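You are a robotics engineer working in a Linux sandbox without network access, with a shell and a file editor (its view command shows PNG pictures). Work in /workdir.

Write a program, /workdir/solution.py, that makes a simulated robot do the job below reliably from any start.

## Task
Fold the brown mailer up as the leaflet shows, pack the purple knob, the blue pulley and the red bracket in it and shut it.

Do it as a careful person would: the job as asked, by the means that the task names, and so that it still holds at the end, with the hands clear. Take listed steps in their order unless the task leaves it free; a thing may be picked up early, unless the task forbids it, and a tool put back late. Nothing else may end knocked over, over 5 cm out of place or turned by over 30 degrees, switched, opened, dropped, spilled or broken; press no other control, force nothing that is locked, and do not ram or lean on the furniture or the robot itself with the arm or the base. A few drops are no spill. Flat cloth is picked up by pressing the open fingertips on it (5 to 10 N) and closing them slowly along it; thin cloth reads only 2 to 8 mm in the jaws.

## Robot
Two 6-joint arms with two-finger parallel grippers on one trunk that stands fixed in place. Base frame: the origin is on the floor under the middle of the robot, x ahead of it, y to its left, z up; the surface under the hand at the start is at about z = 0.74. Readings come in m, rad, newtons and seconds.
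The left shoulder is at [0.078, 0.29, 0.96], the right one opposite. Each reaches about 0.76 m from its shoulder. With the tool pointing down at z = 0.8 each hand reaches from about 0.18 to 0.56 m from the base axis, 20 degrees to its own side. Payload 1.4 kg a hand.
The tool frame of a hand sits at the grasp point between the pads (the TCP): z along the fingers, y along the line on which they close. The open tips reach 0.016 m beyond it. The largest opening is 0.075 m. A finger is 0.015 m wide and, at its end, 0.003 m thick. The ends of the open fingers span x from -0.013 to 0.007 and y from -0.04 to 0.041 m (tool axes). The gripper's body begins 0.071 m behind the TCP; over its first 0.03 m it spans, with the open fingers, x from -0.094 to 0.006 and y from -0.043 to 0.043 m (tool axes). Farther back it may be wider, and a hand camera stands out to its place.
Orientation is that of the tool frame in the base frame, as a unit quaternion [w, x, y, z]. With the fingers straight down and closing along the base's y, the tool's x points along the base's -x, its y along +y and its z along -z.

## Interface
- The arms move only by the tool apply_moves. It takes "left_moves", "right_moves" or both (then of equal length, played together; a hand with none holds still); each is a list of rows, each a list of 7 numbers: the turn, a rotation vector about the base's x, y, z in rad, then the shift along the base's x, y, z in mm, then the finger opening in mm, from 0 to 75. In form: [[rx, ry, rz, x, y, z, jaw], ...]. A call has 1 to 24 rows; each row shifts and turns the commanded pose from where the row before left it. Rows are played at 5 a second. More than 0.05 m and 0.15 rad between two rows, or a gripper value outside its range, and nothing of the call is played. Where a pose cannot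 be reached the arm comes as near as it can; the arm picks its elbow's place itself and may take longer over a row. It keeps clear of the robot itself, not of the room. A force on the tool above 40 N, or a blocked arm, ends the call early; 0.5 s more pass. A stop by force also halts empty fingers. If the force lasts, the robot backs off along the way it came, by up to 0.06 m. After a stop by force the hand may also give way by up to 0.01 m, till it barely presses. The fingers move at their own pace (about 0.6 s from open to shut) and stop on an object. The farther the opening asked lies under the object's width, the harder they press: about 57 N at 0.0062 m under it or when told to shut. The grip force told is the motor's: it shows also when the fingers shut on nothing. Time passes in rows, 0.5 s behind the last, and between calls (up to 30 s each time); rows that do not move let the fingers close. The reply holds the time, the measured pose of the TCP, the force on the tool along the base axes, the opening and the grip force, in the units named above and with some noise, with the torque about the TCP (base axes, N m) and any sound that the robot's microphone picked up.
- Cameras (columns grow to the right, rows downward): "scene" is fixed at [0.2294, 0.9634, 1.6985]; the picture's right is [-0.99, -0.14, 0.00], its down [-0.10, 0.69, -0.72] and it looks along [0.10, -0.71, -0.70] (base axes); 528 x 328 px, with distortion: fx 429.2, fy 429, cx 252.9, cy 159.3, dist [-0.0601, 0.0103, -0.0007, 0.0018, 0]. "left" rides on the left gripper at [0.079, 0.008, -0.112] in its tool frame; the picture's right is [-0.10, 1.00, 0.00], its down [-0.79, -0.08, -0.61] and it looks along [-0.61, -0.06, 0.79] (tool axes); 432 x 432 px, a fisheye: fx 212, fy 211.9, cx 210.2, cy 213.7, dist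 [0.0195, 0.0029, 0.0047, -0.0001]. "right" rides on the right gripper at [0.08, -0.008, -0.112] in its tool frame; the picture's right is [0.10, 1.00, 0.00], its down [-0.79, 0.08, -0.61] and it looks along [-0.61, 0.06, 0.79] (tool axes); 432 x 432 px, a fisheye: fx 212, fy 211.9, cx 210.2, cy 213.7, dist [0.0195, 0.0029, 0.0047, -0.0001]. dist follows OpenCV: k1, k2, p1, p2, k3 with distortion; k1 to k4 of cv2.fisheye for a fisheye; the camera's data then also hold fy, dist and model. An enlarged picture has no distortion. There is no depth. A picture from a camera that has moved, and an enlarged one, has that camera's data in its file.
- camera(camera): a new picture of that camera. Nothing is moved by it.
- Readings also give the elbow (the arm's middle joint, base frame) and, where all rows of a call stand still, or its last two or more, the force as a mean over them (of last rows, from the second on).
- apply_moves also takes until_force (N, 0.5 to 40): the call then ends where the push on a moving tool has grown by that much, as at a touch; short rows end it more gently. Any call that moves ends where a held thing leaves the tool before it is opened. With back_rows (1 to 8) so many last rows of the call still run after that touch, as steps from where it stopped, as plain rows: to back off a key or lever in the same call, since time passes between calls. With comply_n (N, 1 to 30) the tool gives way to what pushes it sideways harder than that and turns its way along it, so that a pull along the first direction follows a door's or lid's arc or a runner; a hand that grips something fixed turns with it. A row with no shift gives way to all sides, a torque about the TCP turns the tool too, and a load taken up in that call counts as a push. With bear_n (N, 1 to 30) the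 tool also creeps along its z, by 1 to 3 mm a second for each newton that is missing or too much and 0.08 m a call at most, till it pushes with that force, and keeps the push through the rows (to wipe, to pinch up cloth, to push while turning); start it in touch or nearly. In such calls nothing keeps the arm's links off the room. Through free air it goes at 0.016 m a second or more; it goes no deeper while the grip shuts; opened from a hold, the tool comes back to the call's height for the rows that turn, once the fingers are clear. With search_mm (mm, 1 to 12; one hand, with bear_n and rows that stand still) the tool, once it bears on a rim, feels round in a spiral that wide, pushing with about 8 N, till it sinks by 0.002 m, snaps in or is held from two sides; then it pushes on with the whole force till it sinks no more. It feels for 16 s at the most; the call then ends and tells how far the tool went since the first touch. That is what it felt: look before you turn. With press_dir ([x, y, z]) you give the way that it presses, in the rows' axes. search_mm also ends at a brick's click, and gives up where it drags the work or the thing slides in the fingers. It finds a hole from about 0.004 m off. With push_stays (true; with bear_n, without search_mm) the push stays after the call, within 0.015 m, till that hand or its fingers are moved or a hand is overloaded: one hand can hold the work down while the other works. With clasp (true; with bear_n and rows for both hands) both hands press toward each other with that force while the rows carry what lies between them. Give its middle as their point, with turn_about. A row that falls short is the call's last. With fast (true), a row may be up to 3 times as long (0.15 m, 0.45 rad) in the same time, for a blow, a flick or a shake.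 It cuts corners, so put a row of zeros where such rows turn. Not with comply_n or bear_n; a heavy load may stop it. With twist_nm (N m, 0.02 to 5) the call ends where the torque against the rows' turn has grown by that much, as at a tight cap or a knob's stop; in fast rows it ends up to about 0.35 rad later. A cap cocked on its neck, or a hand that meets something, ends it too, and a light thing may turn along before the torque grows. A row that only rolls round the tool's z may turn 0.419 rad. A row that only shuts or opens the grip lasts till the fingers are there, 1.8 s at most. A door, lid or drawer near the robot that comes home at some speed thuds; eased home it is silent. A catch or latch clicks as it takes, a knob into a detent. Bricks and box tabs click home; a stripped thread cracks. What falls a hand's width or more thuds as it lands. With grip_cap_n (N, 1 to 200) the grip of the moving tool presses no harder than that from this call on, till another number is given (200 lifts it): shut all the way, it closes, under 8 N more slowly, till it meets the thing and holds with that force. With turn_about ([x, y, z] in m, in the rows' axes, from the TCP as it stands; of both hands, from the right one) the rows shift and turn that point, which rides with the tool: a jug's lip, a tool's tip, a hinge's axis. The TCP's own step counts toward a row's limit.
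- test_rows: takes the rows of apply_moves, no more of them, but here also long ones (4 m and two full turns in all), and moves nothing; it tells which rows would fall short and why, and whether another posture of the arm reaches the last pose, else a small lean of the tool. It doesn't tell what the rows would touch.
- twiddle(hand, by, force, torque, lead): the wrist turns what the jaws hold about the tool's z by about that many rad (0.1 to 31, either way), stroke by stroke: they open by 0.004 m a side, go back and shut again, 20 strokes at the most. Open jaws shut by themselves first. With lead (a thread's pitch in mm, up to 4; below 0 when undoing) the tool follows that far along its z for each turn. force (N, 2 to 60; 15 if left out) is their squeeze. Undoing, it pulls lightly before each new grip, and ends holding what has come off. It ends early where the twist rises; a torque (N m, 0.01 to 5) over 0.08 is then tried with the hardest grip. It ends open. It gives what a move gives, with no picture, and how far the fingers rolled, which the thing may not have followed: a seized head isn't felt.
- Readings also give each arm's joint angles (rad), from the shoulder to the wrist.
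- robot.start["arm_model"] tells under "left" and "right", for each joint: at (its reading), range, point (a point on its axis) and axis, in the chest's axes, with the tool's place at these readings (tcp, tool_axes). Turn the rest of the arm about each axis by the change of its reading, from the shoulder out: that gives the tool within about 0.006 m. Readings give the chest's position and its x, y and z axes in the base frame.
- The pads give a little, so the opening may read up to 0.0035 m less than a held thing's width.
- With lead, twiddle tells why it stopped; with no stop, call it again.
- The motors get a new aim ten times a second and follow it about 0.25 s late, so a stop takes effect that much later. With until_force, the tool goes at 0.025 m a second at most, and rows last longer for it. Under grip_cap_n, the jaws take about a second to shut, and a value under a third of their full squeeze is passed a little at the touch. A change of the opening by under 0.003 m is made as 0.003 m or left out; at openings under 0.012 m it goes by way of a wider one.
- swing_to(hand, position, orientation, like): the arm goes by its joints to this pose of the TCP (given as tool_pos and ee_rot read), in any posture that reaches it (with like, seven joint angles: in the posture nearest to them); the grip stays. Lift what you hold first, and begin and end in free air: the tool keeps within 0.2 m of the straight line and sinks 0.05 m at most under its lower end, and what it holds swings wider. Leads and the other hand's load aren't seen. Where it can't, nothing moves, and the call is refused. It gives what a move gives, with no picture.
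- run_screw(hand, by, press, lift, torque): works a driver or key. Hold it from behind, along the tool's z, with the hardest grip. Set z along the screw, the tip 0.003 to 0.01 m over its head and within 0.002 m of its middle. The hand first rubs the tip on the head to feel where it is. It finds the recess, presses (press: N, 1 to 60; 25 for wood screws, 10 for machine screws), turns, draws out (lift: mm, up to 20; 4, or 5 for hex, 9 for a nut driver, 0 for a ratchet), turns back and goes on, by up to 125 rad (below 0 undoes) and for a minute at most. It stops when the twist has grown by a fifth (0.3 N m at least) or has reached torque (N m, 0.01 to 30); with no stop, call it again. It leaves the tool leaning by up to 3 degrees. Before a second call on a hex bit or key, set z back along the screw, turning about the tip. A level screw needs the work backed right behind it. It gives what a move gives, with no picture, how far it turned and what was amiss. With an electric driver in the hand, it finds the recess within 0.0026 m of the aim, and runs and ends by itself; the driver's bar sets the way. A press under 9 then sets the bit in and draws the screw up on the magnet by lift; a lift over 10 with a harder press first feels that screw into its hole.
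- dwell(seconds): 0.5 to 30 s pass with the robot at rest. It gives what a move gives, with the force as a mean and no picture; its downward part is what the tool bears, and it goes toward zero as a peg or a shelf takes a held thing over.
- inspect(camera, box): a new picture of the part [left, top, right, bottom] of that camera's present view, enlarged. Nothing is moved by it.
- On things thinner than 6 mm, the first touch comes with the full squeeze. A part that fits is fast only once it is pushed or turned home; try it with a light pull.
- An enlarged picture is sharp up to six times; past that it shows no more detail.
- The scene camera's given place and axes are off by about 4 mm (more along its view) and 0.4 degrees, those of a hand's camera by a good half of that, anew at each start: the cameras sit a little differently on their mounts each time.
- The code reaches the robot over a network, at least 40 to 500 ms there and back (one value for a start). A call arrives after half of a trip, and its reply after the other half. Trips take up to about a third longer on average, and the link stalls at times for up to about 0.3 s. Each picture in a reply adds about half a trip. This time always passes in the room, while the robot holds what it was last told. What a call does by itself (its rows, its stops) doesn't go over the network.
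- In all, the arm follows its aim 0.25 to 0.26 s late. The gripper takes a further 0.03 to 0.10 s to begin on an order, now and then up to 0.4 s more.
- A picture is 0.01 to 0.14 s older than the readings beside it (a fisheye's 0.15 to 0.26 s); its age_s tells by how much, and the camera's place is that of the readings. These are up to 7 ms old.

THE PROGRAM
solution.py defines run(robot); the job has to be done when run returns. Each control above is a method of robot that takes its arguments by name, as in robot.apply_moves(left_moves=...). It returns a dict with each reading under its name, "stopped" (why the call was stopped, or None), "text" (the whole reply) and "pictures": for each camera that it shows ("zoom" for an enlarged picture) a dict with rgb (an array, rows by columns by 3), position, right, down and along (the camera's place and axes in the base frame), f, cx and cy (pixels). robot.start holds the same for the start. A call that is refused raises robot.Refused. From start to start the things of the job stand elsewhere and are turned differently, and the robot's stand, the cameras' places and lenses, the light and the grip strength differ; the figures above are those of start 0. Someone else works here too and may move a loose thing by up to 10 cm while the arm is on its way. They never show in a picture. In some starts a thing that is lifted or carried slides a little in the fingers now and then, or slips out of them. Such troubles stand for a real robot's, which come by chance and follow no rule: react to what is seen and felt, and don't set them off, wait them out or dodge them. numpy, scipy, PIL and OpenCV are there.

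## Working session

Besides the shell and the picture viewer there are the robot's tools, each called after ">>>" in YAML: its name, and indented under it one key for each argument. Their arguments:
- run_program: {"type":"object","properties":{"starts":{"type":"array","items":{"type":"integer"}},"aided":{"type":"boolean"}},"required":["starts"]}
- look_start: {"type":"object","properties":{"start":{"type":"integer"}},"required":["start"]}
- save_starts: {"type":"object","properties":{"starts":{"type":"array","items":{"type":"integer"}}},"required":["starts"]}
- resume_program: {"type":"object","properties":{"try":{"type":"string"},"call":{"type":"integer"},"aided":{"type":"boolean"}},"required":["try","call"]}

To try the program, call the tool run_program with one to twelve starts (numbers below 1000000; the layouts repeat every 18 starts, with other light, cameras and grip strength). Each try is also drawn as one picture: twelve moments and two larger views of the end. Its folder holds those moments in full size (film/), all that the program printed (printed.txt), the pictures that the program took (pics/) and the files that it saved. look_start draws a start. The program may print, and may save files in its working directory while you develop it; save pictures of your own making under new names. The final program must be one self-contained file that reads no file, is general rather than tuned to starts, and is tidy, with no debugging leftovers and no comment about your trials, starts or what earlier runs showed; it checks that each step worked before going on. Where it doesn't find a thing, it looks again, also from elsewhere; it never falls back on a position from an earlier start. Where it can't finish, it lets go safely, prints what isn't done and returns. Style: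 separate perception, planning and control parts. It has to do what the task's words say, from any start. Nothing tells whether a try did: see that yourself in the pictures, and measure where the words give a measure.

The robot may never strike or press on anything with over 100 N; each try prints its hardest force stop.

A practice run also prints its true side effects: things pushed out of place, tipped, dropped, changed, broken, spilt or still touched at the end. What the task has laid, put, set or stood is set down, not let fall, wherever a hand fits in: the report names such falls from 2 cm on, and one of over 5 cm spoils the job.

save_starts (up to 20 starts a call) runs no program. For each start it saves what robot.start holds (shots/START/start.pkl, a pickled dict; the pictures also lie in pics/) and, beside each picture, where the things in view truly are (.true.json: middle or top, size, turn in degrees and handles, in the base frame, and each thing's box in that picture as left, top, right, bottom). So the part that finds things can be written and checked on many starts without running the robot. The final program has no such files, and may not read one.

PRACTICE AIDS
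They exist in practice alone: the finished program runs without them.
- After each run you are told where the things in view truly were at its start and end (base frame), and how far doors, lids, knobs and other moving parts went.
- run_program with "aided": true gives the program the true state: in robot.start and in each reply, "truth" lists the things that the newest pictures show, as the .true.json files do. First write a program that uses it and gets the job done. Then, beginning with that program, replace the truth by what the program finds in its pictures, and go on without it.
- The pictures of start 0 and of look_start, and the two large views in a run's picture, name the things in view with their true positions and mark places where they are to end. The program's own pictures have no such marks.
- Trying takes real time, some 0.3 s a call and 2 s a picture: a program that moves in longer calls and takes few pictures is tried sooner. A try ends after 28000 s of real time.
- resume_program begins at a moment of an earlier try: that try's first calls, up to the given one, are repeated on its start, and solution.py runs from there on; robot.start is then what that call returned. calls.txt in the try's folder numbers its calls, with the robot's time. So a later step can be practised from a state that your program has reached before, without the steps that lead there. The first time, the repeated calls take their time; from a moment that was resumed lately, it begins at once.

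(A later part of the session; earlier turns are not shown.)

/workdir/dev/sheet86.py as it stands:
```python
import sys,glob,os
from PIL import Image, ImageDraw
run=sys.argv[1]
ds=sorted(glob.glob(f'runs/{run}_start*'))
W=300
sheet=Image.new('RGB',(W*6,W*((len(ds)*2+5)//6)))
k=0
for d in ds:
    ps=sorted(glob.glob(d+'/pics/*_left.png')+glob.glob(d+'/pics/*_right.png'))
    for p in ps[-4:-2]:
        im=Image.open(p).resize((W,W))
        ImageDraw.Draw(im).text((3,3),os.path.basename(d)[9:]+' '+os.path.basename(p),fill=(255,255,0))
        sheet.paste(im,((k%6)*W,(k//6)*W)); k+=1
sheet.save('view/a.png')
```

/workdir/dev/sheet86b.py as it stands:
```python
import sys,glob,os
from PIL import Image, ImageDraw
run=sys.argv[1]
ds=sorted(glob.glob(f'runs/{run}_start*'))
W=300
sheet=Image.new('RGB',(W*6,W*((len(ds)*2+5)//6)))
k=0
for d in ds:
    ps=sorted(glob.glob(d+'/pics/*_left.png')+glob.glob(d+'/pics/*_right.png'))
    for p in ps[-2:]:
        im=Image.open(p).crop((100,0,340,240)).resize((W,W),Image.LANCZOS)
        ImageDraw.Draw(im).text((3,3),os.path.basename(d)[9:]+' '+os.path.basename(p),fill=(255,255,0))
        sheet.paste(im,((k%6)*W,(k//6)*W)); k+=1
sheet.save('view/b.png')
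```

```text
truly, parts that move: brown mailer right inner wall turns from 90 (shut) to 0 (open) degrees: 0 at the start, 0 to 106.1 on the way, 96.6 at the end; brown mailer right wall top turns from 90 (shut) to 0 (open) degrees: 0 at the start, 0 to 98.2 on the way, 82.7 at the end; brown mailer right outer wall turns from 90 (shut) to 0 (open) degrees: 0 at the start, 0 to 90.4 on the way, 89.6 at the end; brown mailer right front ear turns from 90 (shut) to 0 (open) degrees: -0 at the start, -0 to 163.6 on the way, 89.5 at the end; brown mailer back wall turns from 90 (shut) to 0 (open) degrees: -0 at the start, -0 to 149.8 on the way, 91.3 at the end; brown mailer left back ear turns from 90 (shut) to 0 (open) degrees: 0 at the start, -35.1 to 165.1 on the way, 89.6 at the end; brown mailer left lid wing turns from 90 (shut) to 0 (open) degrees: 0 at the start, 0 to 157.1 on the way, 92.8 at the end; brown mailer lid turns from 90 (shut) to 0 (open) degrees: -0 at the start, -4.9 to 90.9 on the way, 90.9 at the end

start 543885: the program ran to its end; ended at 856 s after 524 calls; force stops 0; side effects: none; picture: runs/100_start543885/film.png
truly, at the start (base frame, m): brown mailer middle [0.252, 0.252, 0.741], turned -72.0 degrees; purple knob middle [0.203, 0.532, 0.75], turned 65.0 degrees; brown mailer inside top [0.256, 0.253, 0.743], turned -72.0 degrees; blue pulley middle [0.42, 0.09, 0.75], turned 65.0 degrees; red bracket middle [0.35, -0.079, 0.75], turned 15.0 degrees; brown mailer right inner wall middle [0.31, 0.069, 0.741], turned to 0.0 degrees (shut 90.0, open 0.0); brown mailer right wall top middle [0.301, 0.1, 0.741], turned to 0.0 degrees (shut 90.0, open 0.0); brown mailer right front ear middle [0.204, 0.108, 0.741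], turned to -0.0 degrees (shut 90.0, open 0.0); brown mailer right outer wall middle [0.291, 0.13, 0.741], turned to 0.0 degrees (shut 90.0, open 0.0); brown mailer left back ear middle [0.3, 0.396, 0.741], turned to 0.0 degrees (shut 90.0, open 0.0); mailer leaflet middle [0.479, 0.54, 0.873], turned -28.0 degrees; brown mailer right back ear middle [0.374, 0.163, 0.741], turned to 0.0 degrees (shut 90.0, open 0.0); brown mailer left lid wing middle [0.391, 0.41, 0.741], turned to 0.0 degrees (shut 90.0, open 0.0); brown mailer left outer wall middle [0.213, 0.373, 0.741], turned to 0.0 degrees (shut 90.0, open 0.0); brown mailer left wall top middle [0.203, 0.404, 0.741], turned to 0.0 degrees (shut 90.0, open 0.0); brown mailer left inner wall middle [0.194, 0.435, 0.741], turned to 0.0 degrees (shut 90.0, open 0.0)
truly, at the end (base frame, m): brown mailer middle [0.369, 0.053, 0.741], turned -87.0 degrees; blue pulley middle [0.345, 0.003, 0.753], turned 64.0 degrees; brown mailer left wall top middle [0.364, 0.148, 0.8], turned to 80.4 degrees (shut 90.0, open 0.0); brown mailer right wall top middle [0.374, -0.042, 0.8], turned to 81.3 degrees (shut 90.0, open 0.0); brown mailer left lid wing middle [0.363, 0.14, 0.782], turned to 89.0 degrees (shut 90.0, open 0.0); brown mailer right lid wing middle [0.372, -0.032, 0.782], turned to 95.5 degrees (shut 90.0, open 0.0); brown mailer left inner wall middle [0.364, 0.144, 0.772], turned to 98.7 degrees (shut 90.0, open 0.0); brown mailer left outer wall middle [0.364, 0.151, 0.771], turned to 89.6 degrees (shut 90.0, open 0.0); brown mailer right outer wall middle [0.374, -0.045, 0.771], turned to 89.6 degrees (shut 90.0, open 0.0); brown mailer lid middle [0.371, 0.053, 0.803], turned to 86.3 degrees (shut 90.0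, open 0.0); brown mailer tuck flap middle [0.311, 0.05, 0.781], turned to 92.8 degrees (shut 90.0, open 0.0); brown mailer front wall middle [0.307, 0.05, 0.77], turned to 89.2 degrees (shut 90.0, open 0.0); brown mailer back wall middle [0.43, 0.056, 0.771], turned to 90.2 degrees (shut 90.0, open 0.0); crank middle [0.506, -0.003, 0.766], turned 135.0 degrees; bearing plate middle [0.523, -0.141, 0.744], turned -45.0 degrees; spacer tube middle [0.57, -0.066, 0.763], turned -45.0 degrees
truly, parts that move: brown mailer right inner wall turns from 90 (shut) to 0 (open) degrees: 0 at the start, 0 to 112.2 on the way, 97.9 at the end; brown mailer right wall top turns from 90 (shut) to 0 (open) degrees: 0 at the start, 0 to 98.6 on the way, 81.3 at the end; brown mailer right front ear turns from 90 (shut) to 0 (open) degrees: -0 at the start, -0 to 160.8 on the way, 89.5 at the end; brown mailer right outer wall turns from 90 (shut) to 0 (open) degrees: 0 at the start, 0 to 90.4 on the way, 89.6 at the end; brown mailer left back ear turns from 90 (shut) to 0 (open) degrees: 0 at the start, -37.6 to 165.7 on the way, 89.6 at the end; brown mailer right back ear turns from 90 (shut) to 0 (open) degrees: 0 at the start, -37.6 to 155.2 on the way, 89.5 at the end; brown mailer left lid wing turns from 90 (shut) to 0 (open) degrees: 0 at the start, 0 to 152.9 on the way, 89 at the end; brown mailer left outer wall turns from 90 (shut) to 0 (open) degrees: 0 at the start, 0 to 90.5 on the way, 89.6 at the end

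start 538461: the program ran to its end; ended at 771 s after 478 calls; force stops 0; side effects: none; picture: runs/100_start538461/film.png
truly, at the start (base frame, m): brown mailer middle [0.329, 0.055, 0.741], turned -113.0 degrees; purple knob middle [0.509, 0.237, 0.75], turned 167.0 degrees; brown mailer inside top [0.333, 0.053, 0.743], turned -113.0 degrees; blue pulley middle [0.555, -0.232, 0.75], turned -51.0 degrees; red bracket middle [0.389, -0.203, 0.75], turned 54.0 degrees; brown mailer right back ear middle [0.363, -0.093, 0.741], turned to 0.0 degrees (shut 90.0, open 0.0); brown mailer right lid wing middle [0.452, -0.116, 0.741], turned to 0.0 degrees (shut 90.0, open 0.0); brown mailer right inner wall middle [0.253, -0.121, 0.741], turned to 0.0 degrees (shut 90.0, open 0.0); brown mailer right wall top middle [0.266, -0.092, 0.741], turned to 0.0 degrees (shut 90.0, open 0.0); brown mailer right outer wall middle [0.279, -0.062, 0.741], turned to 0.0 degrees (shut 90.0, open 0.0); crank middle [0.406, -0.31, 0.766], turned 90.0 degrees; spool pinion middle [0.476, -0.296, 0.774], turned -90.0 degrees; brown mailer left front ear middle [0.296, 0.203, 0.741], turned to -0.0 degrees (shut 90.0, open 0.0); brown mailer back wall middle [0.412, 0.019, 0.741], turned to -0.0 degrees (shut 90.0, open 0.0); brown mailer left outer wall middle [0.38, 0.172, 0.741], turned to 0.0 degrees (shut 90.0, open 0.0); brown mailer front wall middle [0.246, 0.091, 0.741], turned to 0.0 degrees (shut 90.0, open 0.0)
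truly, at the end (base frame, m): brown mailer left wall top middle [0.375, 0.138, 0.8], turned to 83.2 degrees (shut 90.0, open 0.0); brown mailer right wall top middle [0.358, -0.052, 0.8], turned to 80.7 degrees (shut 90.0, open 0.0); brown mailer left lid wing middle [0.374, 0.129, 0.776], turned to 92.2 degrees (shut 90.0, open 0.0); brown mailer left outer wall middle [0.375, 0.141, 0.771], turned to 89.6 degrees (shut 90.0, open 0.0); brown mailer left inner wall middle [0.374, 0.134, 0.772], turned to 96.0 degrees (shut 90.0, open 0.0); brown mailer right lid wing middle [0.359, -0.043, 0.776], turned to 91.8 degrees (shut 90.0, open 0.0); brown mailer right inner wall middle [0.358, -0.048, 0.772], turned to 98.5 degrees (shut 90.0, open 0.0); brown mailer right outer wall middle [0.357, -0.055, 0.771], turned to 89.6 degrees (shut 90.0, open 0.0); brown mailer lid middle [0.367, 0.043, 0.797], turned to 91.2 degrees (shut 90.0, open 0.0); brown mailer front wall middle [0.305, 0.049, 0.77], turned to 89.4 degrees (shut 90.0, open 0.0); brown mailer tuck flap middle [0.308, 0.048, 0.769], turned to 88.4 degrees (shut 90.0, open 0.0); brown mailer back wall middle [0.427, 0.038, 0.771], turned to 91.1 degrees (shut 90.0, open 0.0); crank middle [0.406, -0.31, 0.766], turned 90.0 degrees; spool pinion middle [0.476, -0.296, 0.774], turned -90.0 degrees; red hex driver middle [0.535, 0.434, 0.818], turned -90.0 degrees; crank gear middle [0.476, -0.366, 0.783], turned -90.0 degrees
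truly, parts that move: brown mailer right back ear turns from 90 (shut) to 0 (open) degrees: 0 at the start, -19.5 to 163.1 on the way, 89.5 at the end; brown mailer right lid wing turns from 90 (shut) to 0 (open) degrees: 0 at the start, 0 to 155.4 on the way, 91.8 at the end; brown mailer right inner wall turns from 90 (shut) to 0 (open) degrees: 0 at the start, 0 to 111.1 on the way, 98.5 at the end; brown mailer right wall top turns from 90 (shut) to 0 (open) degrees: 0 at the start, 0 to 98.6 on the way, 80.7 at the end; brown mailer right outer wall turns from 90 (shut) to 0 (open) degrees: 0 at the start, 0 to 90.4 on the way, 89.6 at the end; brown mailer left front ear turns from 90 (shut) to 0 (open) degrees: -0 at the start, -0 to 171.6 on the way, 89.5 at the end; brown mailer back wall turns from 90 (shut) to 0 (open) degrees: -0 at the start, -0 to 144.6 on the way, 91.1 at the end; brown mailer left outer wall turns from 90 (shut) to 0 (open) degrees: 0 at the start, 0 to 90.4 on the way, 89.6 at the end

start 911065: the program ran to its end; ended at 724 s after 484 calls; force stops 0; side effects: none; picture: runs/100_start911065/film.png
truly, at the start (base frame, m): brown mailer middle [0.369, -0.002, 0.741], turned -97.0 degrees; purple knob middle [0.638, 0.151, 0.75], turned -125.0 degrees; brown mailer inside top [0.373, -0.003, 0.743], turned -97.0 degrees; blue pulley middle [0.572, -0.274, 0.75], turned 41.0 degrees; red bracket middle [0.464, -0.272, 0.75], turned 70.0 degrees; brown mailer left front ear middle [0.296, 0.13, 0.741], turned to -0.0 degrees (shut 90.0, open 0.0); bearing plate middle [0.37, -0.47, 0.744], turned -90.0 degrees; brown mailer front wall middle [0.28, 0.009, 0.741], turned to 0.0 degrees (shut 90.0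, open 0.0); brown mailer left outer wall middle [0.385, 0.124, 0.741], turned to 0.0 degrees (shut 90.0, open 0.0); brown mailer left wall top middle [0.389, 0.157, 0.741], turned to 0.0 degrees (shut 90.0, open 0.0); brown mailer left inner wall middle [0.393, 0.188, 0.741], turned to 0.0 degrees (shut 90.0, open 0.0); spacer tube middle [0.456, -0.502, 0.763], turned -90.0 degrees; spacer tube middle [0.456, -0.45, 0.763], turned -90.0 degrees; brown mailer left back ear middle [0.473, 0.108, 0.741], turned to 0.0 degrees (shut 90.0, open 0.0); brown mailer right front ear middle [0.266, -0.113, 0.741], turned to -0.0 degrees (shut 90.0, open 0.0); crank middle [0.456, -0.36, 0.766], turned 90.0 degrees
truly, at the end (base frame, m): brown mailer right wall top middle [0.363, -0.098, 0.8], turned to 80.6 degrees (shut 90.0, open 0.0); brown mailer left wall top middle [0.379, 0.092, 0.8], turned to 81.0 degrees (shut 90.0, open 0.0); brown mailer right lid wing middle [0.364, -0.09, 0.776], turned to 89.6 degrees (shut 90.0, open 0.0); brown mailer right inner wall middle [0.364, -0.094, 0.772], turned to 98.6 degrees (shut 90.0, open 0.0); brown mailer right outer wall middle [0.363, -0.101, 0.771], turned to 89.6 degrees (shut 90.0, open 0.0); brown mailer left lid wing middle [0.378, 0.082, 0.776], turned to 95.1 degrees (shut 90.0, open 0.0); brown mailer left outer wall middle [0.379, 0.096, 0.771], turned to 89.6 degrees (shut 90.0, open 0.0); brown mailer left inner wall middle [0.378, 0.088, 0.772], turned to 98.2 degrees (shut 90.0, open 0.0); brown mailer lid middle [0.372, -0.003, 0.797], turned to 91.5 degrees (shut 90.0, open 0.0); brown mailer front wall middle [0.309, 0.002, 0.77], turned to 89.4 degrees (shut 90.0, open 0.0); brown mailer tuck flap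 middle [0.313, 0.002, 0.769], turned to 88.0 degrees (shut 90.0, open 0.0); brown mailer back wall middle [0.432, -0.008, 0.771], turned to 90.7 degrees (shut 90.0, open 0.0); crank middle [0.456, -0.36, 0.766], turned 90.0 degrees; spool pinion middle [0.526, -0.346, 0.774], turned -90.0 degrees; red hex driver middle [0.585, 0.384, 0.818], turned -90.0 degrees; crank gear middle [0.526, -0.416, 0.783], turned -90.0 degrees
truly, parts that move: brown mailer left front ear turns from 90 (shut) to 0 (open) degrees: -0 at the start, -0 to 172 on the way, 89.5 at the end; brown mailer front wall turns from 90 (shut) to 0 (open) degrees: 0 at the start, 0 to 89.9 on the way, 89.4 at the end; brown mailer left outer wall turns from 90 (shut) to 0 (open) degrees: 0 at the start, 0 to 90.4 on the way, 89.6 at the end; brown mailer left wall top turns from 90 (shut) to 0 (open) degrees: 0 at the start, 0 to 98 on the way, 81 at the end; brown mailer left inner wall turns from 90 (shut) to 0 (open) degrees: 0 at the start, 0 to 112.5 on the way, 98.2 at the end; brown mailer left back ear turns from 90 (shut) to 0 (open) degrees: 0 at the start, -23.5 to 149.1 on the way, 89.6 at the end; brown mailer right front ear turns from 90 (shut) to 0 (open) degrees: -0 at the start, -0.2 to 160.7 on the way, 89.5 at the end; brown mailer right back ear turns from 90 (shut) to 0 (open) degrees: 0 at the start, -23.5 to 160.6 on the way, 89.6 at the end

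start 737812: the program ran to its end; ended at 745 s after 505 calls; force stops 0; side effects: none; picture: runs/100_start737812/film.png
truly, at the start (base frame, m): brown mailer middle [0.277, 0.174, 0.741], turned -85.0 degrees; purple knob middle [0.406, 0.378, 0.75], turned -165.0 degrees; brown mailer inside top [0.281, 0.174, 0.743], turned -85.0 degrees; blue pulley middle [0.563, -0.015, 0.75], turned 131.0 degrees; red bracket middle [0.371, -0.174, 0.75], turned 1.0 degrees; brown mailer right inner wall middle [0.292, -0.017, 0.741], turned to 0.0 degrees (shut 90.0, open 0.0); brown mailer right wall top middle [0.29, 0.015, 0.741], turned to 0.0 degrees (shut 90.0, open 0.0); brown mailer right outer wall middle [0.287, 0.047, 0.741], turned to 0.0 degrees (shut 90.0, open 0.0); brown mailer right front ear middle [0.198, 0.045, 0.741], turned to -0.0 degrees (shut 90.0, open 0.0); brown mailer right back ear middle [0.376, 0.059, 0.741], turned to 0.0 degrees (shut 90.0, open 0.0); brown mailer front wall middle [0.187, 0.167, 0.741], turned to 0.0 degrees (shut 90.0, open 0.0); brown mailer back wall middle [0.367, 0.181, 0.741], turned to -0.0 degrees (shut 90.0, open 0.0); brown mailer left back ear middle [0.356, 0.303, 0.741], turned to 0.0 degrees (shut 90.0, open 0.0); brown mailer left outer wall middle [0.266, 0.301, 0.741], turned to 0.0 degrees (shut 90.0, open 0.0); brown mailer right lid wing middle [0.466, 0.08, 0.741], turned to 0.0 degrees (shut 90.0, open 0.0); brown mailer left wall top middle [0.264, 0.333, 0.741], turned to 0.0 degrees (shut 90.0, open 0.0)
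truly, at the end (base frame, m): brown mailer right wall top middle [0.416, -0.02, 0.8], turned to 81.9 degrees (shut 90.0, open 0.0); brown mailer left wall top middle [0.373, 0.166, 0.8], turned to 80.9 degrees (shut 90.0, open 0.0); brown mailer right lid wing middle [0.414, -0.011, 0.776], turned to 91.2 degrees (shut 90.0, open 0.0); brown mailer left lid wing middle [0.375, 0.157, 0.776], turned to 92.3 degrees (shut 90.0, open 0.0); brown mailer right outer wall middle [0.416, -0.023, 0.771], turned to 89.6 degrees (shut 90.0, open 0.0); brown mailer right inner wall middle [0.415, -0.016, 0.772], turned to 97.3 degrees (shut 90.0, open 0.0); brown mailer left inner wall middle [0.374, 0.162, 0.772], turned to 98.3 degrees (shut 90.0, open 0.0); brown mailer left outer wall middle [0.372, 0.169, 0.771], turned to 89.6 degrees (shut 90.0, open 0.0); brown mailer lid middle [0.395, 0.073, 0.797], turned to 91.0 degrees (shut 90.0, open 0.0); brown mailer front wall middle [0.334, 0.059, 0.77], turned to 89.2 degrees (shut 90.0, open 0.0); brown mailer tuck flap middle [0.337, 0.06, 0.769], turned to 88.6 degrees (shut 90.0, open 0.0); brown mailer back wall middle [0.454, 0.087, 0.771], turned to 91.2 degrees (shut 90.0, open 0.0); spool pinion middle [0.426, -0.246, 0.774], turned -90.0 degrees; crank middle [0.356, -0.26, 0.766], turned 90.0 degrees; crank gear middle [0.426, -0.316, 0.783], turned -90.0 degrees; gear holder middle [0.393, -0.321, 0.747], turned -90.0 degrees
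truly, parts that move: brown mailer right inner wall turns from 90 (shut) to 0 (open) degrees: 0 at the start, 0 to 107.3 on the way, 97.3 at the end; brown mailer right wall top turns from 90 (shut) to 0 (open) degrees: 0 at the start, 0 to 98.5 on the way, 81.9 at the end; brown mailer right outer wall turns from 90 (shut) to 0 (open) degrees: 0 at the start, 0 to 90.4 on the way, 89.6 at the end; brown mailer right front ear turns from 90 (shut) to 0 (open) degrees: -0 at the start, -0 to 160.7 on the way, 89.5 at the end; brown mailer right back ear turns from 90 (shut) to 0 (open) degrees: 0 at the start, -36.1 to 150.1 on the way, 89.6 at the end; brown mailer front wall turns from 90 (shut) to 0 (open) degrees: 0 at the start, 0 to 91.3 on the way, 89.2 at the end; brown mailer back wall turns from 90 (shut) to 0 (open) degrees: -0 at the start, -0 to 150 on the way, 91.2 at the end; brown mailer left back ear turns from 90 (shut) to 0 (open) degrees: 0 at the start, -36.1 to 166.6 on the way, 89.6 at the end

start 237113: the program ran to its end; ended at 944 s after 486 calls; force stops 0; side effects: none; picture: runs/100_start237113/film.png
truly, at the start (base frame, m): brown mailer middle [0.374, -0.089, 0.741], turned -88.0 degrees; purple knob middle [0.559, 0.2, 0.75], turned -150.0 degrees; brown mailer inside top [0.378, -0.089, 0.743], turned -88.0 degrees; blue pulley middle [0.263, -0.311, 0.75], turned 73.0 degrees; red bracket middle [0.521, -0.28, 0.75], turned 109.0 degrees; brown mailer left front ear middle [0.281, 0.03, 0.741], turned to -0.0 degrees (shut 90.0, open 0.0); brown mailer right front ear middle [0.288, -0.214, 0.741], turned to -0.0 degrees (shut 90.0, open 0.0); brown mailer right outer wall middle [0.377, -0.217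, 0.741], turned to 0.0 degrees (shut 90.0, open 0.0); brown mailer right wall top middle [0.378, -0.249, 0.741], turned to 0.0 degrees (shut 90.0, open 0.0); brown mailer right inner wall middle [0.379, -0.281, 0.741], turned to 0.0 degrees (shut 90.0, open 0.0); brown mailer left outer wall middle [0.37, 0.038, 0.741], turned to 0.0 degrees (shut 90.0, open 0.0); brown mailer left wall top middle [0.369, 0.07, 0.741], turned to 0.0 degrees (shut 90.0, open 0.0); brown mailer left inner wall middle [0.368, 0.102, 0.741], turned to 0.0 degrees (shut 90.0, open 0.0); brown mailer front wall middle [0.283, -0.092, 0.741], turned to 0.0 degrees (shut 90.0, open 0.0); brown mailer right back ear middle [0.466, -0.209, 0.741], turned to 0.0 degrees (shut 90.0, open 0.0); crank middle [0.406, -0.41, 0.766], turned 90.0 degrees
truly, at the end (base frame, m): brown mailer right wall top middle [0.36, -0.14, 0.8], turned to 80.7 degrees (shut 90.0, open 0.0); brown mailer left wall top middle [0.372, 0.05, 0.8], turned to 81.9 degrees (shut 90.0, open 0.0); brown mailer right lid wing middle [0.36, -0.132, 0.776], turned to 91.7 degrees (shut 90.0, open 0.0); brown mailer right inner wall middle [0.36, -0.137, 0.772], turned to 98.5 degrees (shut 90.0, open 0.0); brown mailer right outer wall middle [0.359, -0.144, 0.771], turned to 89.6 degrees (shut 90.0, open 0.0); brown mailer left lid wing middle [0.371, 0.039, 0.776], turned to 96.0 degrees (shut 90.0, open 0.0); brown mailer left outer wall middle [0.372, 0.053, 0.771], turned to 89.6 degrees (shut 90.0, open 0.0); brown mailer left inner wall middle [0.372, 0.046, 0.772], turned to 97.3 degrees (shut 90.0, open 0.0); brown mailer lid middle [0.366, -0.045, 0.797], turned to 91.1 degrees (shut 90.0, open 0.0); brown mailer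 front wall middle [0.304, -0.041, 0.77], turned to 89.3 degrees (shut 90.0, open 0.0); brown mailer back wall middle [0.427, -0.049, 0.771], turned to 91.1 degrees (shut 90.0, open 0.0); crank middle [0.406, -0.41, 0.766], turned 90.0 degrees; red hex driver middle [0.535, 0.334, 0.818], turned -90.0 degrees; spool pinion middle [0.476, -0.396, 0.774], turned -90.0 degrees; crank gear middle [0.476, -0.466, 0.783], turned -90.0 degrees; spacer tube middle [0.406, -0.5, 0.763], turned -90.0 degrees
truly, parts that move: brown mailer left front ear turns from 90 (shut) to 0 (open) degrees: -0 at the start, -0 to 160.9 on the way, 89.6 at the end; brown mailer right front ear turns from 90 (shut) to 0 (open) degrees: -0 at the start, -4.1 to 167.4 on the way, 89.5 at the end; brown mailer right outer wall turns from 90 (shut) to 0 (open) degrees: 0 at the start, 0 to 90.6 on the way, 89.6 at the end; brown mailer right wall top turns from 90 (shut) to 0 (open) degrees: 0 at the start, 0 to 98.7 on the way, 80.7 at the end; brown mailer right inner wall turns from 90 (shut) to 0 (open) degrees: 0 at the start, 0 to 111 on the way, 98.5 at the end; brown mailer left outer wall turns from 90 (shut) to 0 (open) degrees: 0 at the start, 0 to 90.4 on the way, 89.6 at the end; brown mailer left wall top turns from 90 (shut) to 0 (open) degrees: 0 at the start, 0 to 98.7 on the way, 81.9 at the end; brown mailer left inner wall turns from 90 (shut) to 0 (open) degrees: 0 at the start, 0 to 111.2 on the way, 97.3 at the end

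start 627970: the program ran to its end; ended at 753 s after 466 calls; force stops 0; side effects: none; picture: runs/100_start627970/film.png
truly, at the start (base frame, m): brown mailer middle [0.32, -0.01, 0.741], turned -71.0 degrees; purple knob middle [0.521, 0.238, 0.75], turned -118.0 degrees; brown mailer inside top [0.324, -0.009, 0.743], turned -71.0 degrees; blue pulley middle [0.534, -0.234, 0.75], turned 15.0 degrees; red bracket middle [0.287, -0.295, 0.75], turned 56.0 degrees; brown mailer right wall top middle [0.373, -0.161, 0.741], turned to 0.0 degrees (shut 90.0, open 0.0); brown mailer right inner wall middle [0.383, -0.191, 0.741], turned to 0.0 degrees (shut 90.0, open 0.0); brown mailer left outer wall middle [0.278, 0.11, 0.741], turned to 0.0 degrees (shut 90.0, open 0.0); brown mailer right outer wall middle [0.362, -0.13, 0.741], turned to 0.0 degrees (shut 90.0, open 0.0); brown mailer left back ear middle [0.364, 0.135, 0.741], turned to 0.0 degrees (shut 90.0, open 0.0); brown mailer right front ear middle [0.276, -0.155, 0.741], turned to -0.0 degrees (shut 90.0, open 0.0); brown mailer left wall top middle [0.267, 0.141, 0.741], turned to 0.0 degrees (shut 90.0, open 0.0); brown mailer left inner wall middle [0.257, 0.171, 0.741], turned to 0.0 degrees (shut 90.0, open 0.0); brown mailer back wall middle [0.406, 0.02, 0.741], turned to -0.0 degrees (shut 90.0, open 0.0); brown mailer left front ear middle [0.195, 0.076, 0.741], turned to -0.0 degrees (shut 90.0, open 0.0); brown mailer right back ear middle [0.445, -0.096, 0.741], turned to 0.0 degrees (shut 90.0, open 0.0)
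truly, at the end (base frame, m): brown mailer left wall top middle [0.361, 0.059, 0.8], turned to 80.6 degrees (shut 90.0, open 0.0); brown mailer right wall top middle [0.373, -0.131, 0.8], turned to 81.3 degrees (shut 90.0, open 0.0); brown mailer left lid wing middle [0.361, 0.05, 0.776], turned to 93.5 degrees (shut 90.0, open 0.0); brown mailer left inner wall middle [0.361, 0.056, 0.772], turned to 98.6 degrees (shut 90.0, open 0.0); brown mailer left outer wall middle [0.361, 0.063, 0.771], turned to 89.6 degrees (shut 90.0, open 0.0); brown mailer right lid wing middle [0.372, -0.121, 0.776], turned to 94.1 degrees (shut 90.0, open 0.0); brown mailer right outer wall middle [0.373, -0.134, 0.771], turned to 89.6 degrees (shut 90.0, open 0.0); brown mailer right inner wall middle [0.372, -0.127, 0.772], turned to 97.9 degrees (shut 90.0, open 0.0); brown mailer lid middle [0.367, -0.036, 0.797], turned to 91.0 degrees (shut 90.0, open 0.0); brown mailer front wall middle [0.305, -0.039, 0.77], turned to 89.2 degrees (shut 90.0, open 0.0); brown mailer tuck flap middle [0.308, -0.039, 0.769], turned to 88.6 degrees (shut 90.0, open 0.0); brown mailer back wall middle [0.428, -0.032, 0.771], turned to 91.2 degrees (shut 90.0, open 0.0); crank middle [0.356, -0.36, 0.766], turned 90.0 degrees; spool pinion middle [0.426, -0.346, 0.774], turned -90.0 degrees; crank gear middle [0.426, -0.416, 0.783], turned -90.0 degrees; gear holder middle [0.393, -0.421, 0.747], turned -90.0 degrees
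truly, parts that move: brown mailer right wall top turns from 90 (shut) to 0 (open) degrees: 0 at the start, -0.2 to 98.2 on the way, 81.3 at the end; brown mailer right inner wall turns from 90 (shut) to 0 (open) degrees: 0 at the start, -0.1 to 106.8 on the way, 97.9 at the end; brown mailer left outer wall turns from 90 (shut) to 0 (open) degrees: 0 at the start, 0 to 90.5 on the way, 89.6 at the end; brown mailer right outer wall turns from 90 (shut) to 0 (open) degrees: 0 at the start, 0 to 90.4 on the way, 89.6 at the end; brown mailer left back ear turns from 90 (shut) to 0 (open) degrees: 0 at the start, -27.1 to 164.7 on the way, 89.6 at the end; brown mailer right front ear turns from 90 (shut) to 0 (open) degrees: -0 at the start, -0 to 169.3 on the way, 89.6 at the end; brown mailer left wall top turns from 90 (shut) to 0 (open) degrees: 0 at the start, 0 to 99 on the way, 80.6 at the end; brown mailer left inner wall turns from 90 (shut) to 0 (open) degrees: 0 at the start, 0 to 110.7 on the way, 98.6 at the end

start 809029: the program ran to its end; ended at 785 s after 505 calls; force stops 0; side effects: none; picture: runs/100_start809029/film.png
truly, at the start (base frame, m): brown mailer middle [0.35, -0.034, 0.741], turned -103.0 degrees; purple knob middle [0.526, 0.186, 0.75], turned -100.0 degrees; brown mailer inside top [0.354, -0.035, 0.743], turned -103.0 degrees; blue pulley middle [0.433, -0.296, 0.75], turned -69.0 degrees; red bracket middle [0.284, -0.303, 0.75], turned 160.0 degrees; brown mailer front wall middle [0.262, -0.013, 0.741], turned to 0.0 degrees (shut 90.0, open 0.0); brown mailer left front ear middle [0.291, 0.106, 0.741], turned to -0.0 degrees (shut 90.0, open 0.0); brown mailer left outer wall middle [0.379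, 0.09, 0.741], turned to 0.0 degrees (shut 90.0, open 0.0); brown mailer left wall top middle [0.387, 0.122, 0.741], turned to 0.0 degrees (shut 90.0, open 0.0); brown mailer right inner wall middle [0.306, -0.22, 0.741], turned to 0.0 degrees (shut 90.0, open 0.0); brown mailer right wall top middle [0.314, -0.189, 0.741], turned to 0.0 degrees (shut 90.0, open 0.0); crank middle [0.356, -0.41, 0.766], turned 90.0 degrees; spool pinion middle [0.426, -0.396, 0.774], turned -90.0 degrees; brown mailer left inner wall middle [0.394, 0.153, 0.741], turned to 0.0 degrees (shut 90.0, open 0.0); brown mailer right front ear middle [0.235, -0.132, 0.741], turned to -0.0 degrees (shut 90.0, open 0.0); brown mailer right outer wall middle [0.321, -0.158, 0.741], turned to 0.0 degrees (shut 90.0, open 0.0)
truly, at the end (base frame, m): brown mailer left wall top middle [0.364, 0.049, 0.8], turned to 80.6 degrees (shut 90.0, open 0.0); brown mailer right wall top middle [0.377, -0.141, 0.8], turned to 82.1 degrees (shut 90.0, open 0.0); brown mailer left lid wing middle [0.364, 0.04, 0.776], turned to 91.1 degrees (shut 90.0, open 0.0); brown mailer right lid wing middle [0.376, -0.131, 0.776], turned to 94.6 degrees (shut 90.0, open 0.0); brown mailer left inner wall middle [0.364, 0.045, 0.772], turned to 98.6 degrees (shut 90.0, open 0.0); brown mailer left outer wall middle [0.363, 0.052, 0.771], turned to 89.6 degrees (shut 90.0, open 0.0); brown mailer right outer wall middle [0.377, -0.145, 0.771], turned to 89.6 degrees (shut 90.0, open 0.0); brown mailer right inner wall middle [0.377, -0.138, 0.772], turned to 97.1 degrees (shut 90.0, open 0.0); brown mailer lid middle [0.371, -0.046, 0.797], turned to 91.1 degrees (shut 90.0, open 0.0); brown mailer front wall middle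 [0.309, -0.051, 0.77], turned to 89.3 degrees (shut 90.0, open 0.0); brown mailer tuck flap middle [0.312, -0.051, 0.769], turned to 88.4 degrees (shut 90.0, open 0.0); brown mailer back wall middle [0.431, -0.042, 0.771], turned to 91.1 degrees (shut 90.0, open 0.0); spool pinion middle [0.426, -0.396, 0.774], turned -90.0 degrees; crank middle [0.356, -0.41, 0.766], turned 90.0 degrees; red hex driver middle [0.485, 0.334, 0.818], turned -90.0 degrees; crank gear middle [0.426, -0.466, 0.783], turned -90.0 degrees
truly, parts that move: brown mailer front wall turns from 90 (shut) to 0 (open) degrees: 0 at the start, 0 to 90.9 on the way, 89.3 at the end; brown mailer left front ear turns from 90 (shut) to 0 (open) degrees: -0 at the start, -0.2 to 161.6 on the way, 89.5 at the end; brown mailer left outer wall turns from 90 (shut) to 0 (open) degrees: 0 at the start, 0 to 90 on the way, 89.6 at the end; brown mailer left wall top turns from 90 (shut) to 0 (open) degrees: 0 at the start, 0 to 98.2 on the way, 80.6 at the end; brown mailer right inner wall turns from 90 (shut) to 0 (open) degrees: 0 at the start, 0 to 110.7 on the way, 97.1 at the end; brown mailer right wall top turns from 90 (shut) to 0 (open) degrees: 0 at the start, 0 to 98.4 on the way, 82.1 at the end; brown mailer left inner wall turns from 90 (shut) to 0 (open) degrees: 0 at the start, 0 to 110.4 on the way, 98.6 at the end; brown mailer right front ear turns from 90 (shut) to 0 (open) degrees: -0 at the start, -0 to 169.4 on the way, 89.5 at the end

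start 828129: the program ran to its end; ended at 698 s after 483 calls; force stops 0; side effects: none; picture: runs/100_start828129/film.png
truly, at the start (base frame, m): brown mailer middle [0.389, 0.052, 0.741], turned -107.0 degrees; purple knob middle [0.637, 0.262, 0.75], turned 110.0 degrees; brown mailer inside top [0.393, 0.051, 0.743], turned -107.0 degrees; blue pulley middle [0.462, -0.197, 0.75], turned -128.0 degrees; red bracket middle [0.375, -0.237, 0.75], turned -28.0 degrees; brown mailer right inner wall middle [0.334, -0.132, 0.741], turned to 0.0 degrees (shut 90.0, open 0.0); brown mailer right wall top middle [0.344, -0.101, 0.741], turned to 0.0 degrees (shut 90.0, open 0.0); brown mailer right outer wall middle [0.353, -0.07, 0.741], turned to 0.0 degrees (shut 90.0, open 0.0); brown mailer right front ear middle [0.269, -0.04, 0.741], turned to -0.0 degrees (shut 90.0, open 0.0); brown mailer front wall middle [0.303, 0.078, 0.741], turned to 0.0 degrees (shut 90.0, open 0.0); brown mailer left front ear middle [0.339, 0.195, 0.741], turned to -0.0 degrees (shut 90.0, open 0.0); brown mailer right back ear middle [0.44, -0.091, 0.741], turned to 0.0 degrees (shut 90.0, open 0.0); brown mailer left outer wall middle [0.426, 0.174, 0.741], turned to 0.0 degrees (shut 90.0, open 0.0); brown mailer left wall top middle [0.435, 0.205, 0.741], turned to 0.0 degrees (shut 90.0, open 0.0); brown mailer left inner wall middle [0.444, 0.236, 0.741], turned to 0.0 degrees (shut 90.0, open 0.0); brown mailer back wall middle [0.476, 0.026, 0.741], turned to -0.0 degrees (shut 90.0, open 0.0)
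truly, at the end (base frame, m): brown mailer left wall top middle [0.357, 0.084, 0.8], turned to 80.6 degrees (shut 90.0, open 0.0); brown mailer right wall top middle [0.368, -0.106, 0.8], turned to 81.0 degrees (shut 90.0, open 0.0); brown mailer left lid wing middle [0.357, 0.075, 0.776], turned to 92.1 degrees (shut 90.0, open 0.0); brown mailer left inner wall middle [0.357, 0.08, 0.772], turned to 98.6 degrees (shut 90.0, open 0.0); brown mailer left outer wall middle [0.357, 0.087, 0.771], turned to 89.6 degrees (shut 90.0, open 0.0); brown mailer right lid wing middle [0.368, -0.097, 0.776], turned to 92.8 degrees (shut 90.0, open 0.0); brown mailer right outer wall middle [0.369, -0.109, 0.771], turned to 89.6 degrees (shut 90.0, open 0.0); brown mailer right inner wall middle [0.368, -0.102, 0.772], turned to 98.2 degrees (shut 90.0, open 0.0); brown mailer lid middle [0.363, -0.011, 0.797], turned to 91.1 degrees (shut 90.0, open 0.0); brown mailer front wall middle [0.301, -0.015, 0.77], turned to 89.3 degrees (shut 90.0, open 0.0); brown mailer tuck flap middle [0.304, -0.014, 0.769], turned to 88.5 degrees (shut 90.0, open 0.0); brown mailer back wall middle [0.424, -0.007, 0.771], turned to 91.1 degrees (shut 90.0, open 0.0); crank middle [0.456, -0.36, 0.766], turned 90.0 degrees; spool pinion middle [0.526, -0.346, 0.774], turned -90.0 degrees; crank gear middle [0.526, -0.416, 0.783], turned -90.0 degrees; spacer tube middle [0.456, -0.45, 0.763], turned -90.0 degrees
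truly, parts that move: brown mailer right inner wall turns from 90 (shut) to 0 (open) degrees: 0 at the start, -0.3 to 110.8 on the way, 98.2 at the end; brown mailer right wall top turns from 90 (shut) to 0 (open) degrees: 0 at the start, -0.5 to 99 on the way, 81 at the end; brown mailer right outer wall turns from 90 (shut) to 0 (open) degrees: 0 at the start, 0 to 90.5 on the way, 89.6 at the end; brown mailer right front ear turns from 90 (shut) to 0 (open) degrees: -0 at the start, -0 to 170.8 on the way, 89.6 at the end; brown mailer front wall turns from 90 (shut) to 0 (open) degrees: 0 at the start, 0 to 91.3 on the way, 89.3 at the end; brown mailer left front ear turns from 90 (shut) to 0 (open) degrees: -0 at the start, -0 to 161.6 on the way, 89.5 at the end; brown mailer right back ear turns from 90 (shut) to 0 (open) degrees: 0 at the start, -35.4 to 156 on the way, 89.6 at the end; brown mailer left outer wall turns from 90 (shut) to 0 (open) degrees: 0 at the start, 0 to 90.2 on the way, 89.6 at the end

start 637188: the program ran to its end; ended at 867 s after 522 calls; force stops 0; side effects: none; picture: runs/100_start637188/film.png
truly, at the start (base frame, m): brown mailer middle [0.303, 0.069, 0.741], turned -89.0 degrees; purple knob middle [0.469, 0.276, 0.75], turned -79.0 degrees; brown mailer inside top [0.307, 0.069, 0.743], turned -89.0 degrees; blue pulley middle [0.396, -0.212, 0.75], turned -71.0 degrees; red bracket middle [0.497, -0.187, 0.75], turned -152.0 degrees; brown mailer left outer wall middle [0.301, 0.197, 0.741], turned to 0.0 degrees (shut 90.0, open 0.0); brown mailer left wall top middle [0.301, 0.229, 0.741], turned to 0.0 degrees (shut 90.0, open 0.0); brown mailer left front ear middle [0.212, 0.19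, 0.741], turned to -0.0 degrees (shut 90.0, open 0.0); brown mailer left inner wall middle [0.301, 0.261, 0.741], turned to 0.0 degrees (shut 90.0, open 0.0); brown mailer left back ear middle [0.391, 0.192, 0.741], turned to 0.0 degrees (shut 90.0, open 0.0); brown mailer front wall middle [0.212, 0.068, 0.741], turned to 0.0 degrees (shut 90.0, open 0.0); brown mailer back wall middle [0.393, 0.07, 0.741], turned to -0.0 degrees (shut 90.0, open 0.0); brown mailer right inner wall middle [0.304, -0.123, 0.741], turned to 0.0 degrees (shut 90.0, open 0.0); brown mailer right wall top middle [0.304, -0.091, 0.741], turned to 0.0 degrees (shut 90.0, open 0.0); brown mailer right outer wall middle [0.304, -0.058, 0.741], turned to 0.0 degrees (shut 90.0, open 0.0); brown mailer left lid wing middle [0.482, 0.179, 0.741], turned to 0.0 degrees (shut 90.0, open 0.0)
truly, at the end (base frame, m): brown mailer left wall top middle [0.36, 0.134, 0.8], turned to 80.7 degrees (shut 90.0, open 0.0); brown mailer right wall top middle [0.37, -0.056, 0.8], turned to 81.6 degrees (shut 90.0, open 0.0); brown mailer left lid wing middle [0.36, 0.125, 0.776], turned to 92.0 degrees (shut 90.0, open 0.0); brown mailer right lid wing middle [0.37, -0.046, 0.776], turned to 95.9 degrees (shut 90.0, open 0.0); brown mailer left inner wall middle [0.36, 0.13, 0.772], turned to 98.5 degrees (shut 90.0, open 0.0); brown mailer left outer wall middle [0.36, 0.137, 0.771], turned to 89.6 degrees (shut 90.0, open 0.0); brown mailer right outer wall middle [0.371, -0.06, 0.771], turned to 89.6 degrees (shut 90.0, open 0.0); brown mailer right inner wall middle [0.37, -0.053, 0.772], turned to 97.6 degrees (shut 90.0, open 0.0); brown mailer lid middle [0.366, 0.039, 0.797], turned to 91.1 degrees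 (shut 90.0, open 0.0); brown mailer front wall middle [0.303, 0.035, 0.77], turned to 89.4 degrees (shut 90.0, open 0.0); brown mailer tuck flap middle [0.306, 0.035, 0.769], turned to 88.5 degrees (shut 90.0, open 0.0); brown mailer back wall middle [0.426, 0.042, 0.771], turned to 91.0 degrees (shut 90.0, open 0.0); crank middle [0.406, -0.31, 0.766], turned 90.0 degrees; spool pinion middle [0.476, -0.296, 0.774], turned -90.0 degrees; crank gear middle [0.476, -0.366, 0.783], turned -90.0 degrees; red hex driver middle [0.535, 0.434, 0.818], turned -90.0 degrees
truly, parts that move: brown mailer left outer wall turns from 90 (shut) to 0 (open) degrees: 0 at the start, 0 to 90 on the way, 89.6 at the end; brown mailer left wall top turns from 90 (shut) to 0 (open) degrees: 0 at the start, 0 to 98.2 on the way, 80.7 at the end; brown mailer left front ear turns from 90 (shut) to 0 (open) degrees: -0 at the start, -0 to 165.8 on the way, 89.5 at the end; brown mailer left inner wall turns from 90 (shut) to 0 (open) degrees: 0 at the start, 0 to 110.3 on the way, 98.5 at the end; brown mailer left back ear turns from 90 (shut) to 0 (open) degrees: 0 at the start, -52 to 166.3 on the way, 89.6 at the end; brown mailer front wall turns from 90 (shut) to 0 (open) degrees: 0 at the start, 0 to 91.3 on the way, 89.4 at the end; brown mailer back wall turns from 90 (shut) to 0 (open) degrees: -0 at the start, -0 to 154.2 on the way, 91 at the end; brown mailer right inner wall turns from 90 (shut) to 0 (open) degrees: 0 at the start, -0.2 to 108.2 on the way, 97.6 at the end
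```

```bash
cd /workdir; for d in runs/100_start*; do echo "== $d"; cat $d/printed.txt | cut -c1-220; done; python3 dev/sheet86.py 100; python3 dev/sheet86b.py 100
```

```text
== runs/100_start173643
== runs/100_start237113
== runs/100_start453687
== runs/100_start538461
== runs/100_start543885
== runs/100_start627970
== runs/100_start637188
== runs/100_start725181
== runs/100_start737812
== runs/100_start809029
== runs/100_start828129
== runs/100_start911065
```

View /workdir/runs/100_start543885/film.png

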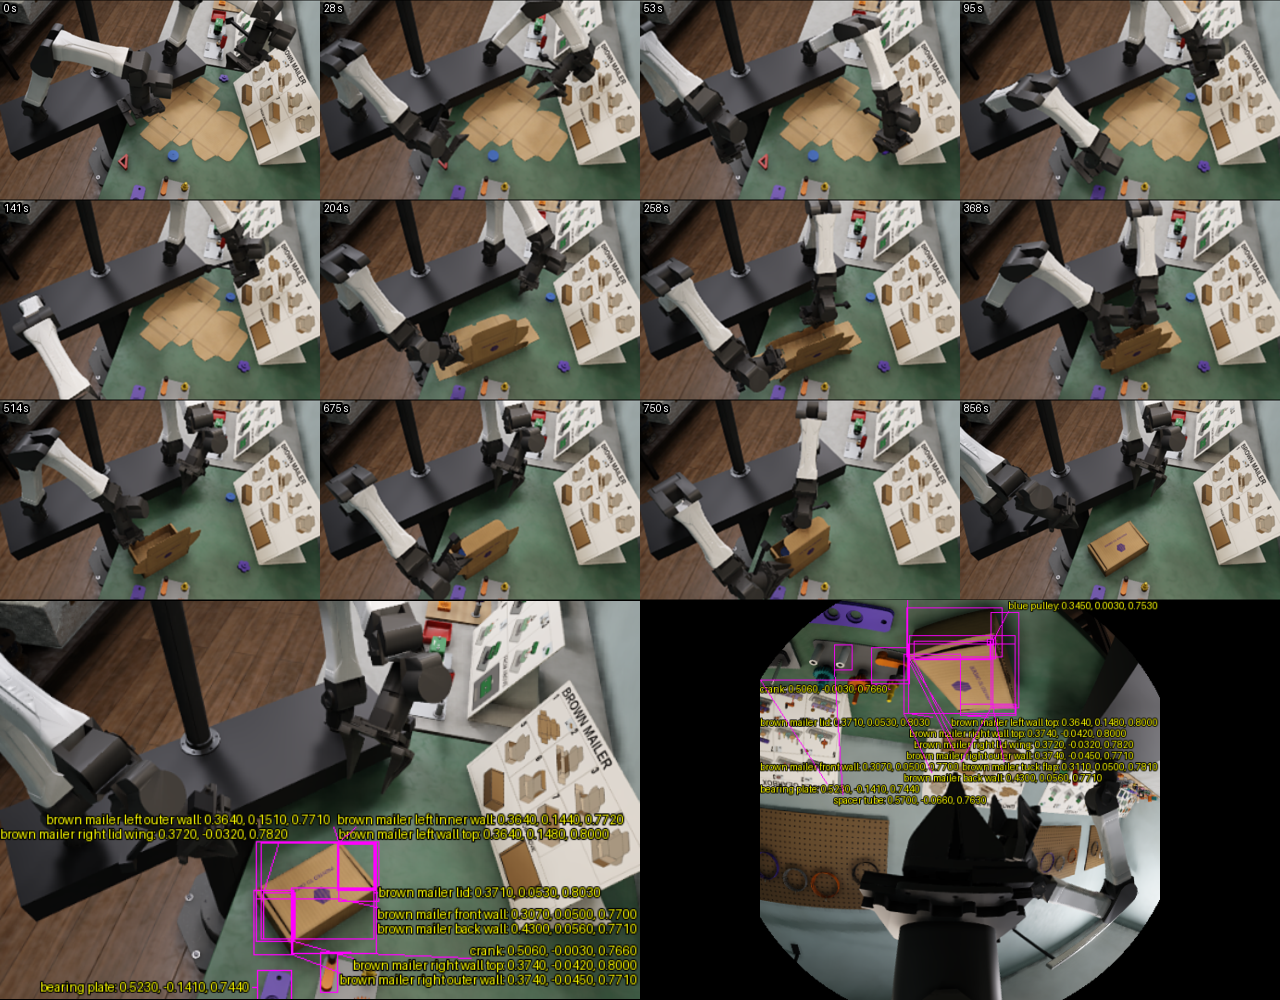

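```bash
cd /workdir; cat src/7_steps.py | sed -n '/^class Clos/,$p' | head -260; grep -n "^class \|^def " src/7_steps.py; cat src/9_job.py
```

```text
6:class LongWalls:
176:class SideWall:
353:class FirstSideWall(SideWall):
405:class SecondSideWall(SideWall):
421:def take_front_wall(bench, hand, v):
430:def take_side_wall(bench, hand):
438:def slide_by_wall(bench, hand, place):
455:class Porter:
589:class Lid:
# ======================================================================================
# The job
# ======================================================================================


class Job:
    """Does the steps in their order and tries a step again after a setback."""

    ATTEMPTS = 4

    def __init__(self, robot):
        self.bench = Bench(robot)
        self.layout = self.porter = self.long_walls = self.side_walls = self.lid = None
        self.done = 0

    def steps(self):
        return [("finding the mailer and the parts", self.survey), ("making room", self.make_room),
                ("folding the back wall", self.back_wall), ("folding the front wall", self.front_wall),
                ("folding the first side", self.first_side), ("folding the second side", self.second_side),
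                ("packing the parts", self.pack), ("shutting the lid", self.shut)]

    def survey(self):
        survey = Survey(self.bench)
        survey.calibrate()
        survey.find_parts()

    def plan(self):
        bench = self.bench
        self.layout = Layout(bench.hands, bench.mat, bench.box.pose)
        self.porter = Porter(bench, self.layout)
        self.long_walls = LongWalls(bench, self.layout.leader, self.layout.first)
        self.side_walls = (FirstSideWall(bench, self.layout.leader, self.layout.first),
                           SecondSideWall(bench, self.layout.follower, self.layout.second))
        self.lid = Lid(bench, self.layout.leader)

    def make_room(self):
        bench = self.bench
        if self.porter:
            self.porter.find_dropped()
        self.plan()
        bench.move({hand: [Reach(hand, self.layout.packing).tip((-30, 230, 150), attitude(0, -20), step=40)] for hand in bench.hands})
        self.porter.clear_the_way()

    def back_wall(self):
        if self.bench.box["back"] < 25 and not near(self.bench.box.pose, self.layout.start, 25, 10):
            self.make_room()
        self.long_walls.bring_to_place()
        self.long_walls.crease_back()

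    def front_wall(self):
        self.long_walls.fold_front()

    def first_side(self):
        self.side_walls[0].fold()
        self.bench.settle(front=90, back=89)
        self.bench.settled.remove("lid")

    def second_side(self):
        self.side_walls[1].fold()

    def set_straight(self):
        """Slides the box to where it is packed and shut, unless it stands there."""
        bench, hand = self.bench, self.layout.leader
        if hand.hold or not near(bench.box.pose, self.layout.packing, 25, 7):
            slide_by_wall(bench, hand, self.layout.packing)
            bench.release(hand)

    def pack(self):
        self.set_straight()
        self.bench.look_out(self.bench.hands)
        self.porter.pack_all()

    def shut(self):
        if all(self.bench.box[flap] < 25 for flap in ("lid", "tuck", "wing", "wing_r")):
            self.set_straight()
        self.lid.close()

    def recover(self):
        """Sets down what is held, takes both hands out of the way and looks at the mailer anew."""
        try:
            self.bench.withdraw()
            if self.done:
                self.bench.take_stock()
        except Exception as trouble:
            print(f"While recovering: {trouble}")

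    def attempt(self, name, step):
        """Whatever ends a step early, a setback, a refused call or a failed computation, the hands let go safely."""
        for _ in range(self.ATTEMPTS):
            try:
                step()
                return True
            except Exception as trouble:
                print(f"While {name}: {trouble}")
                self.recover()
        return False

    def run(self):
        steps = self.steps()
        while self.done < len(steps) and self.attempt(*steps[self.done]):
            self.done += 1
        if self.done < len(steps):
            print("Not done:", "; ".join(name for name, _ in steps[self.done:]))


def run(robot):
    Job(robot).run()
```

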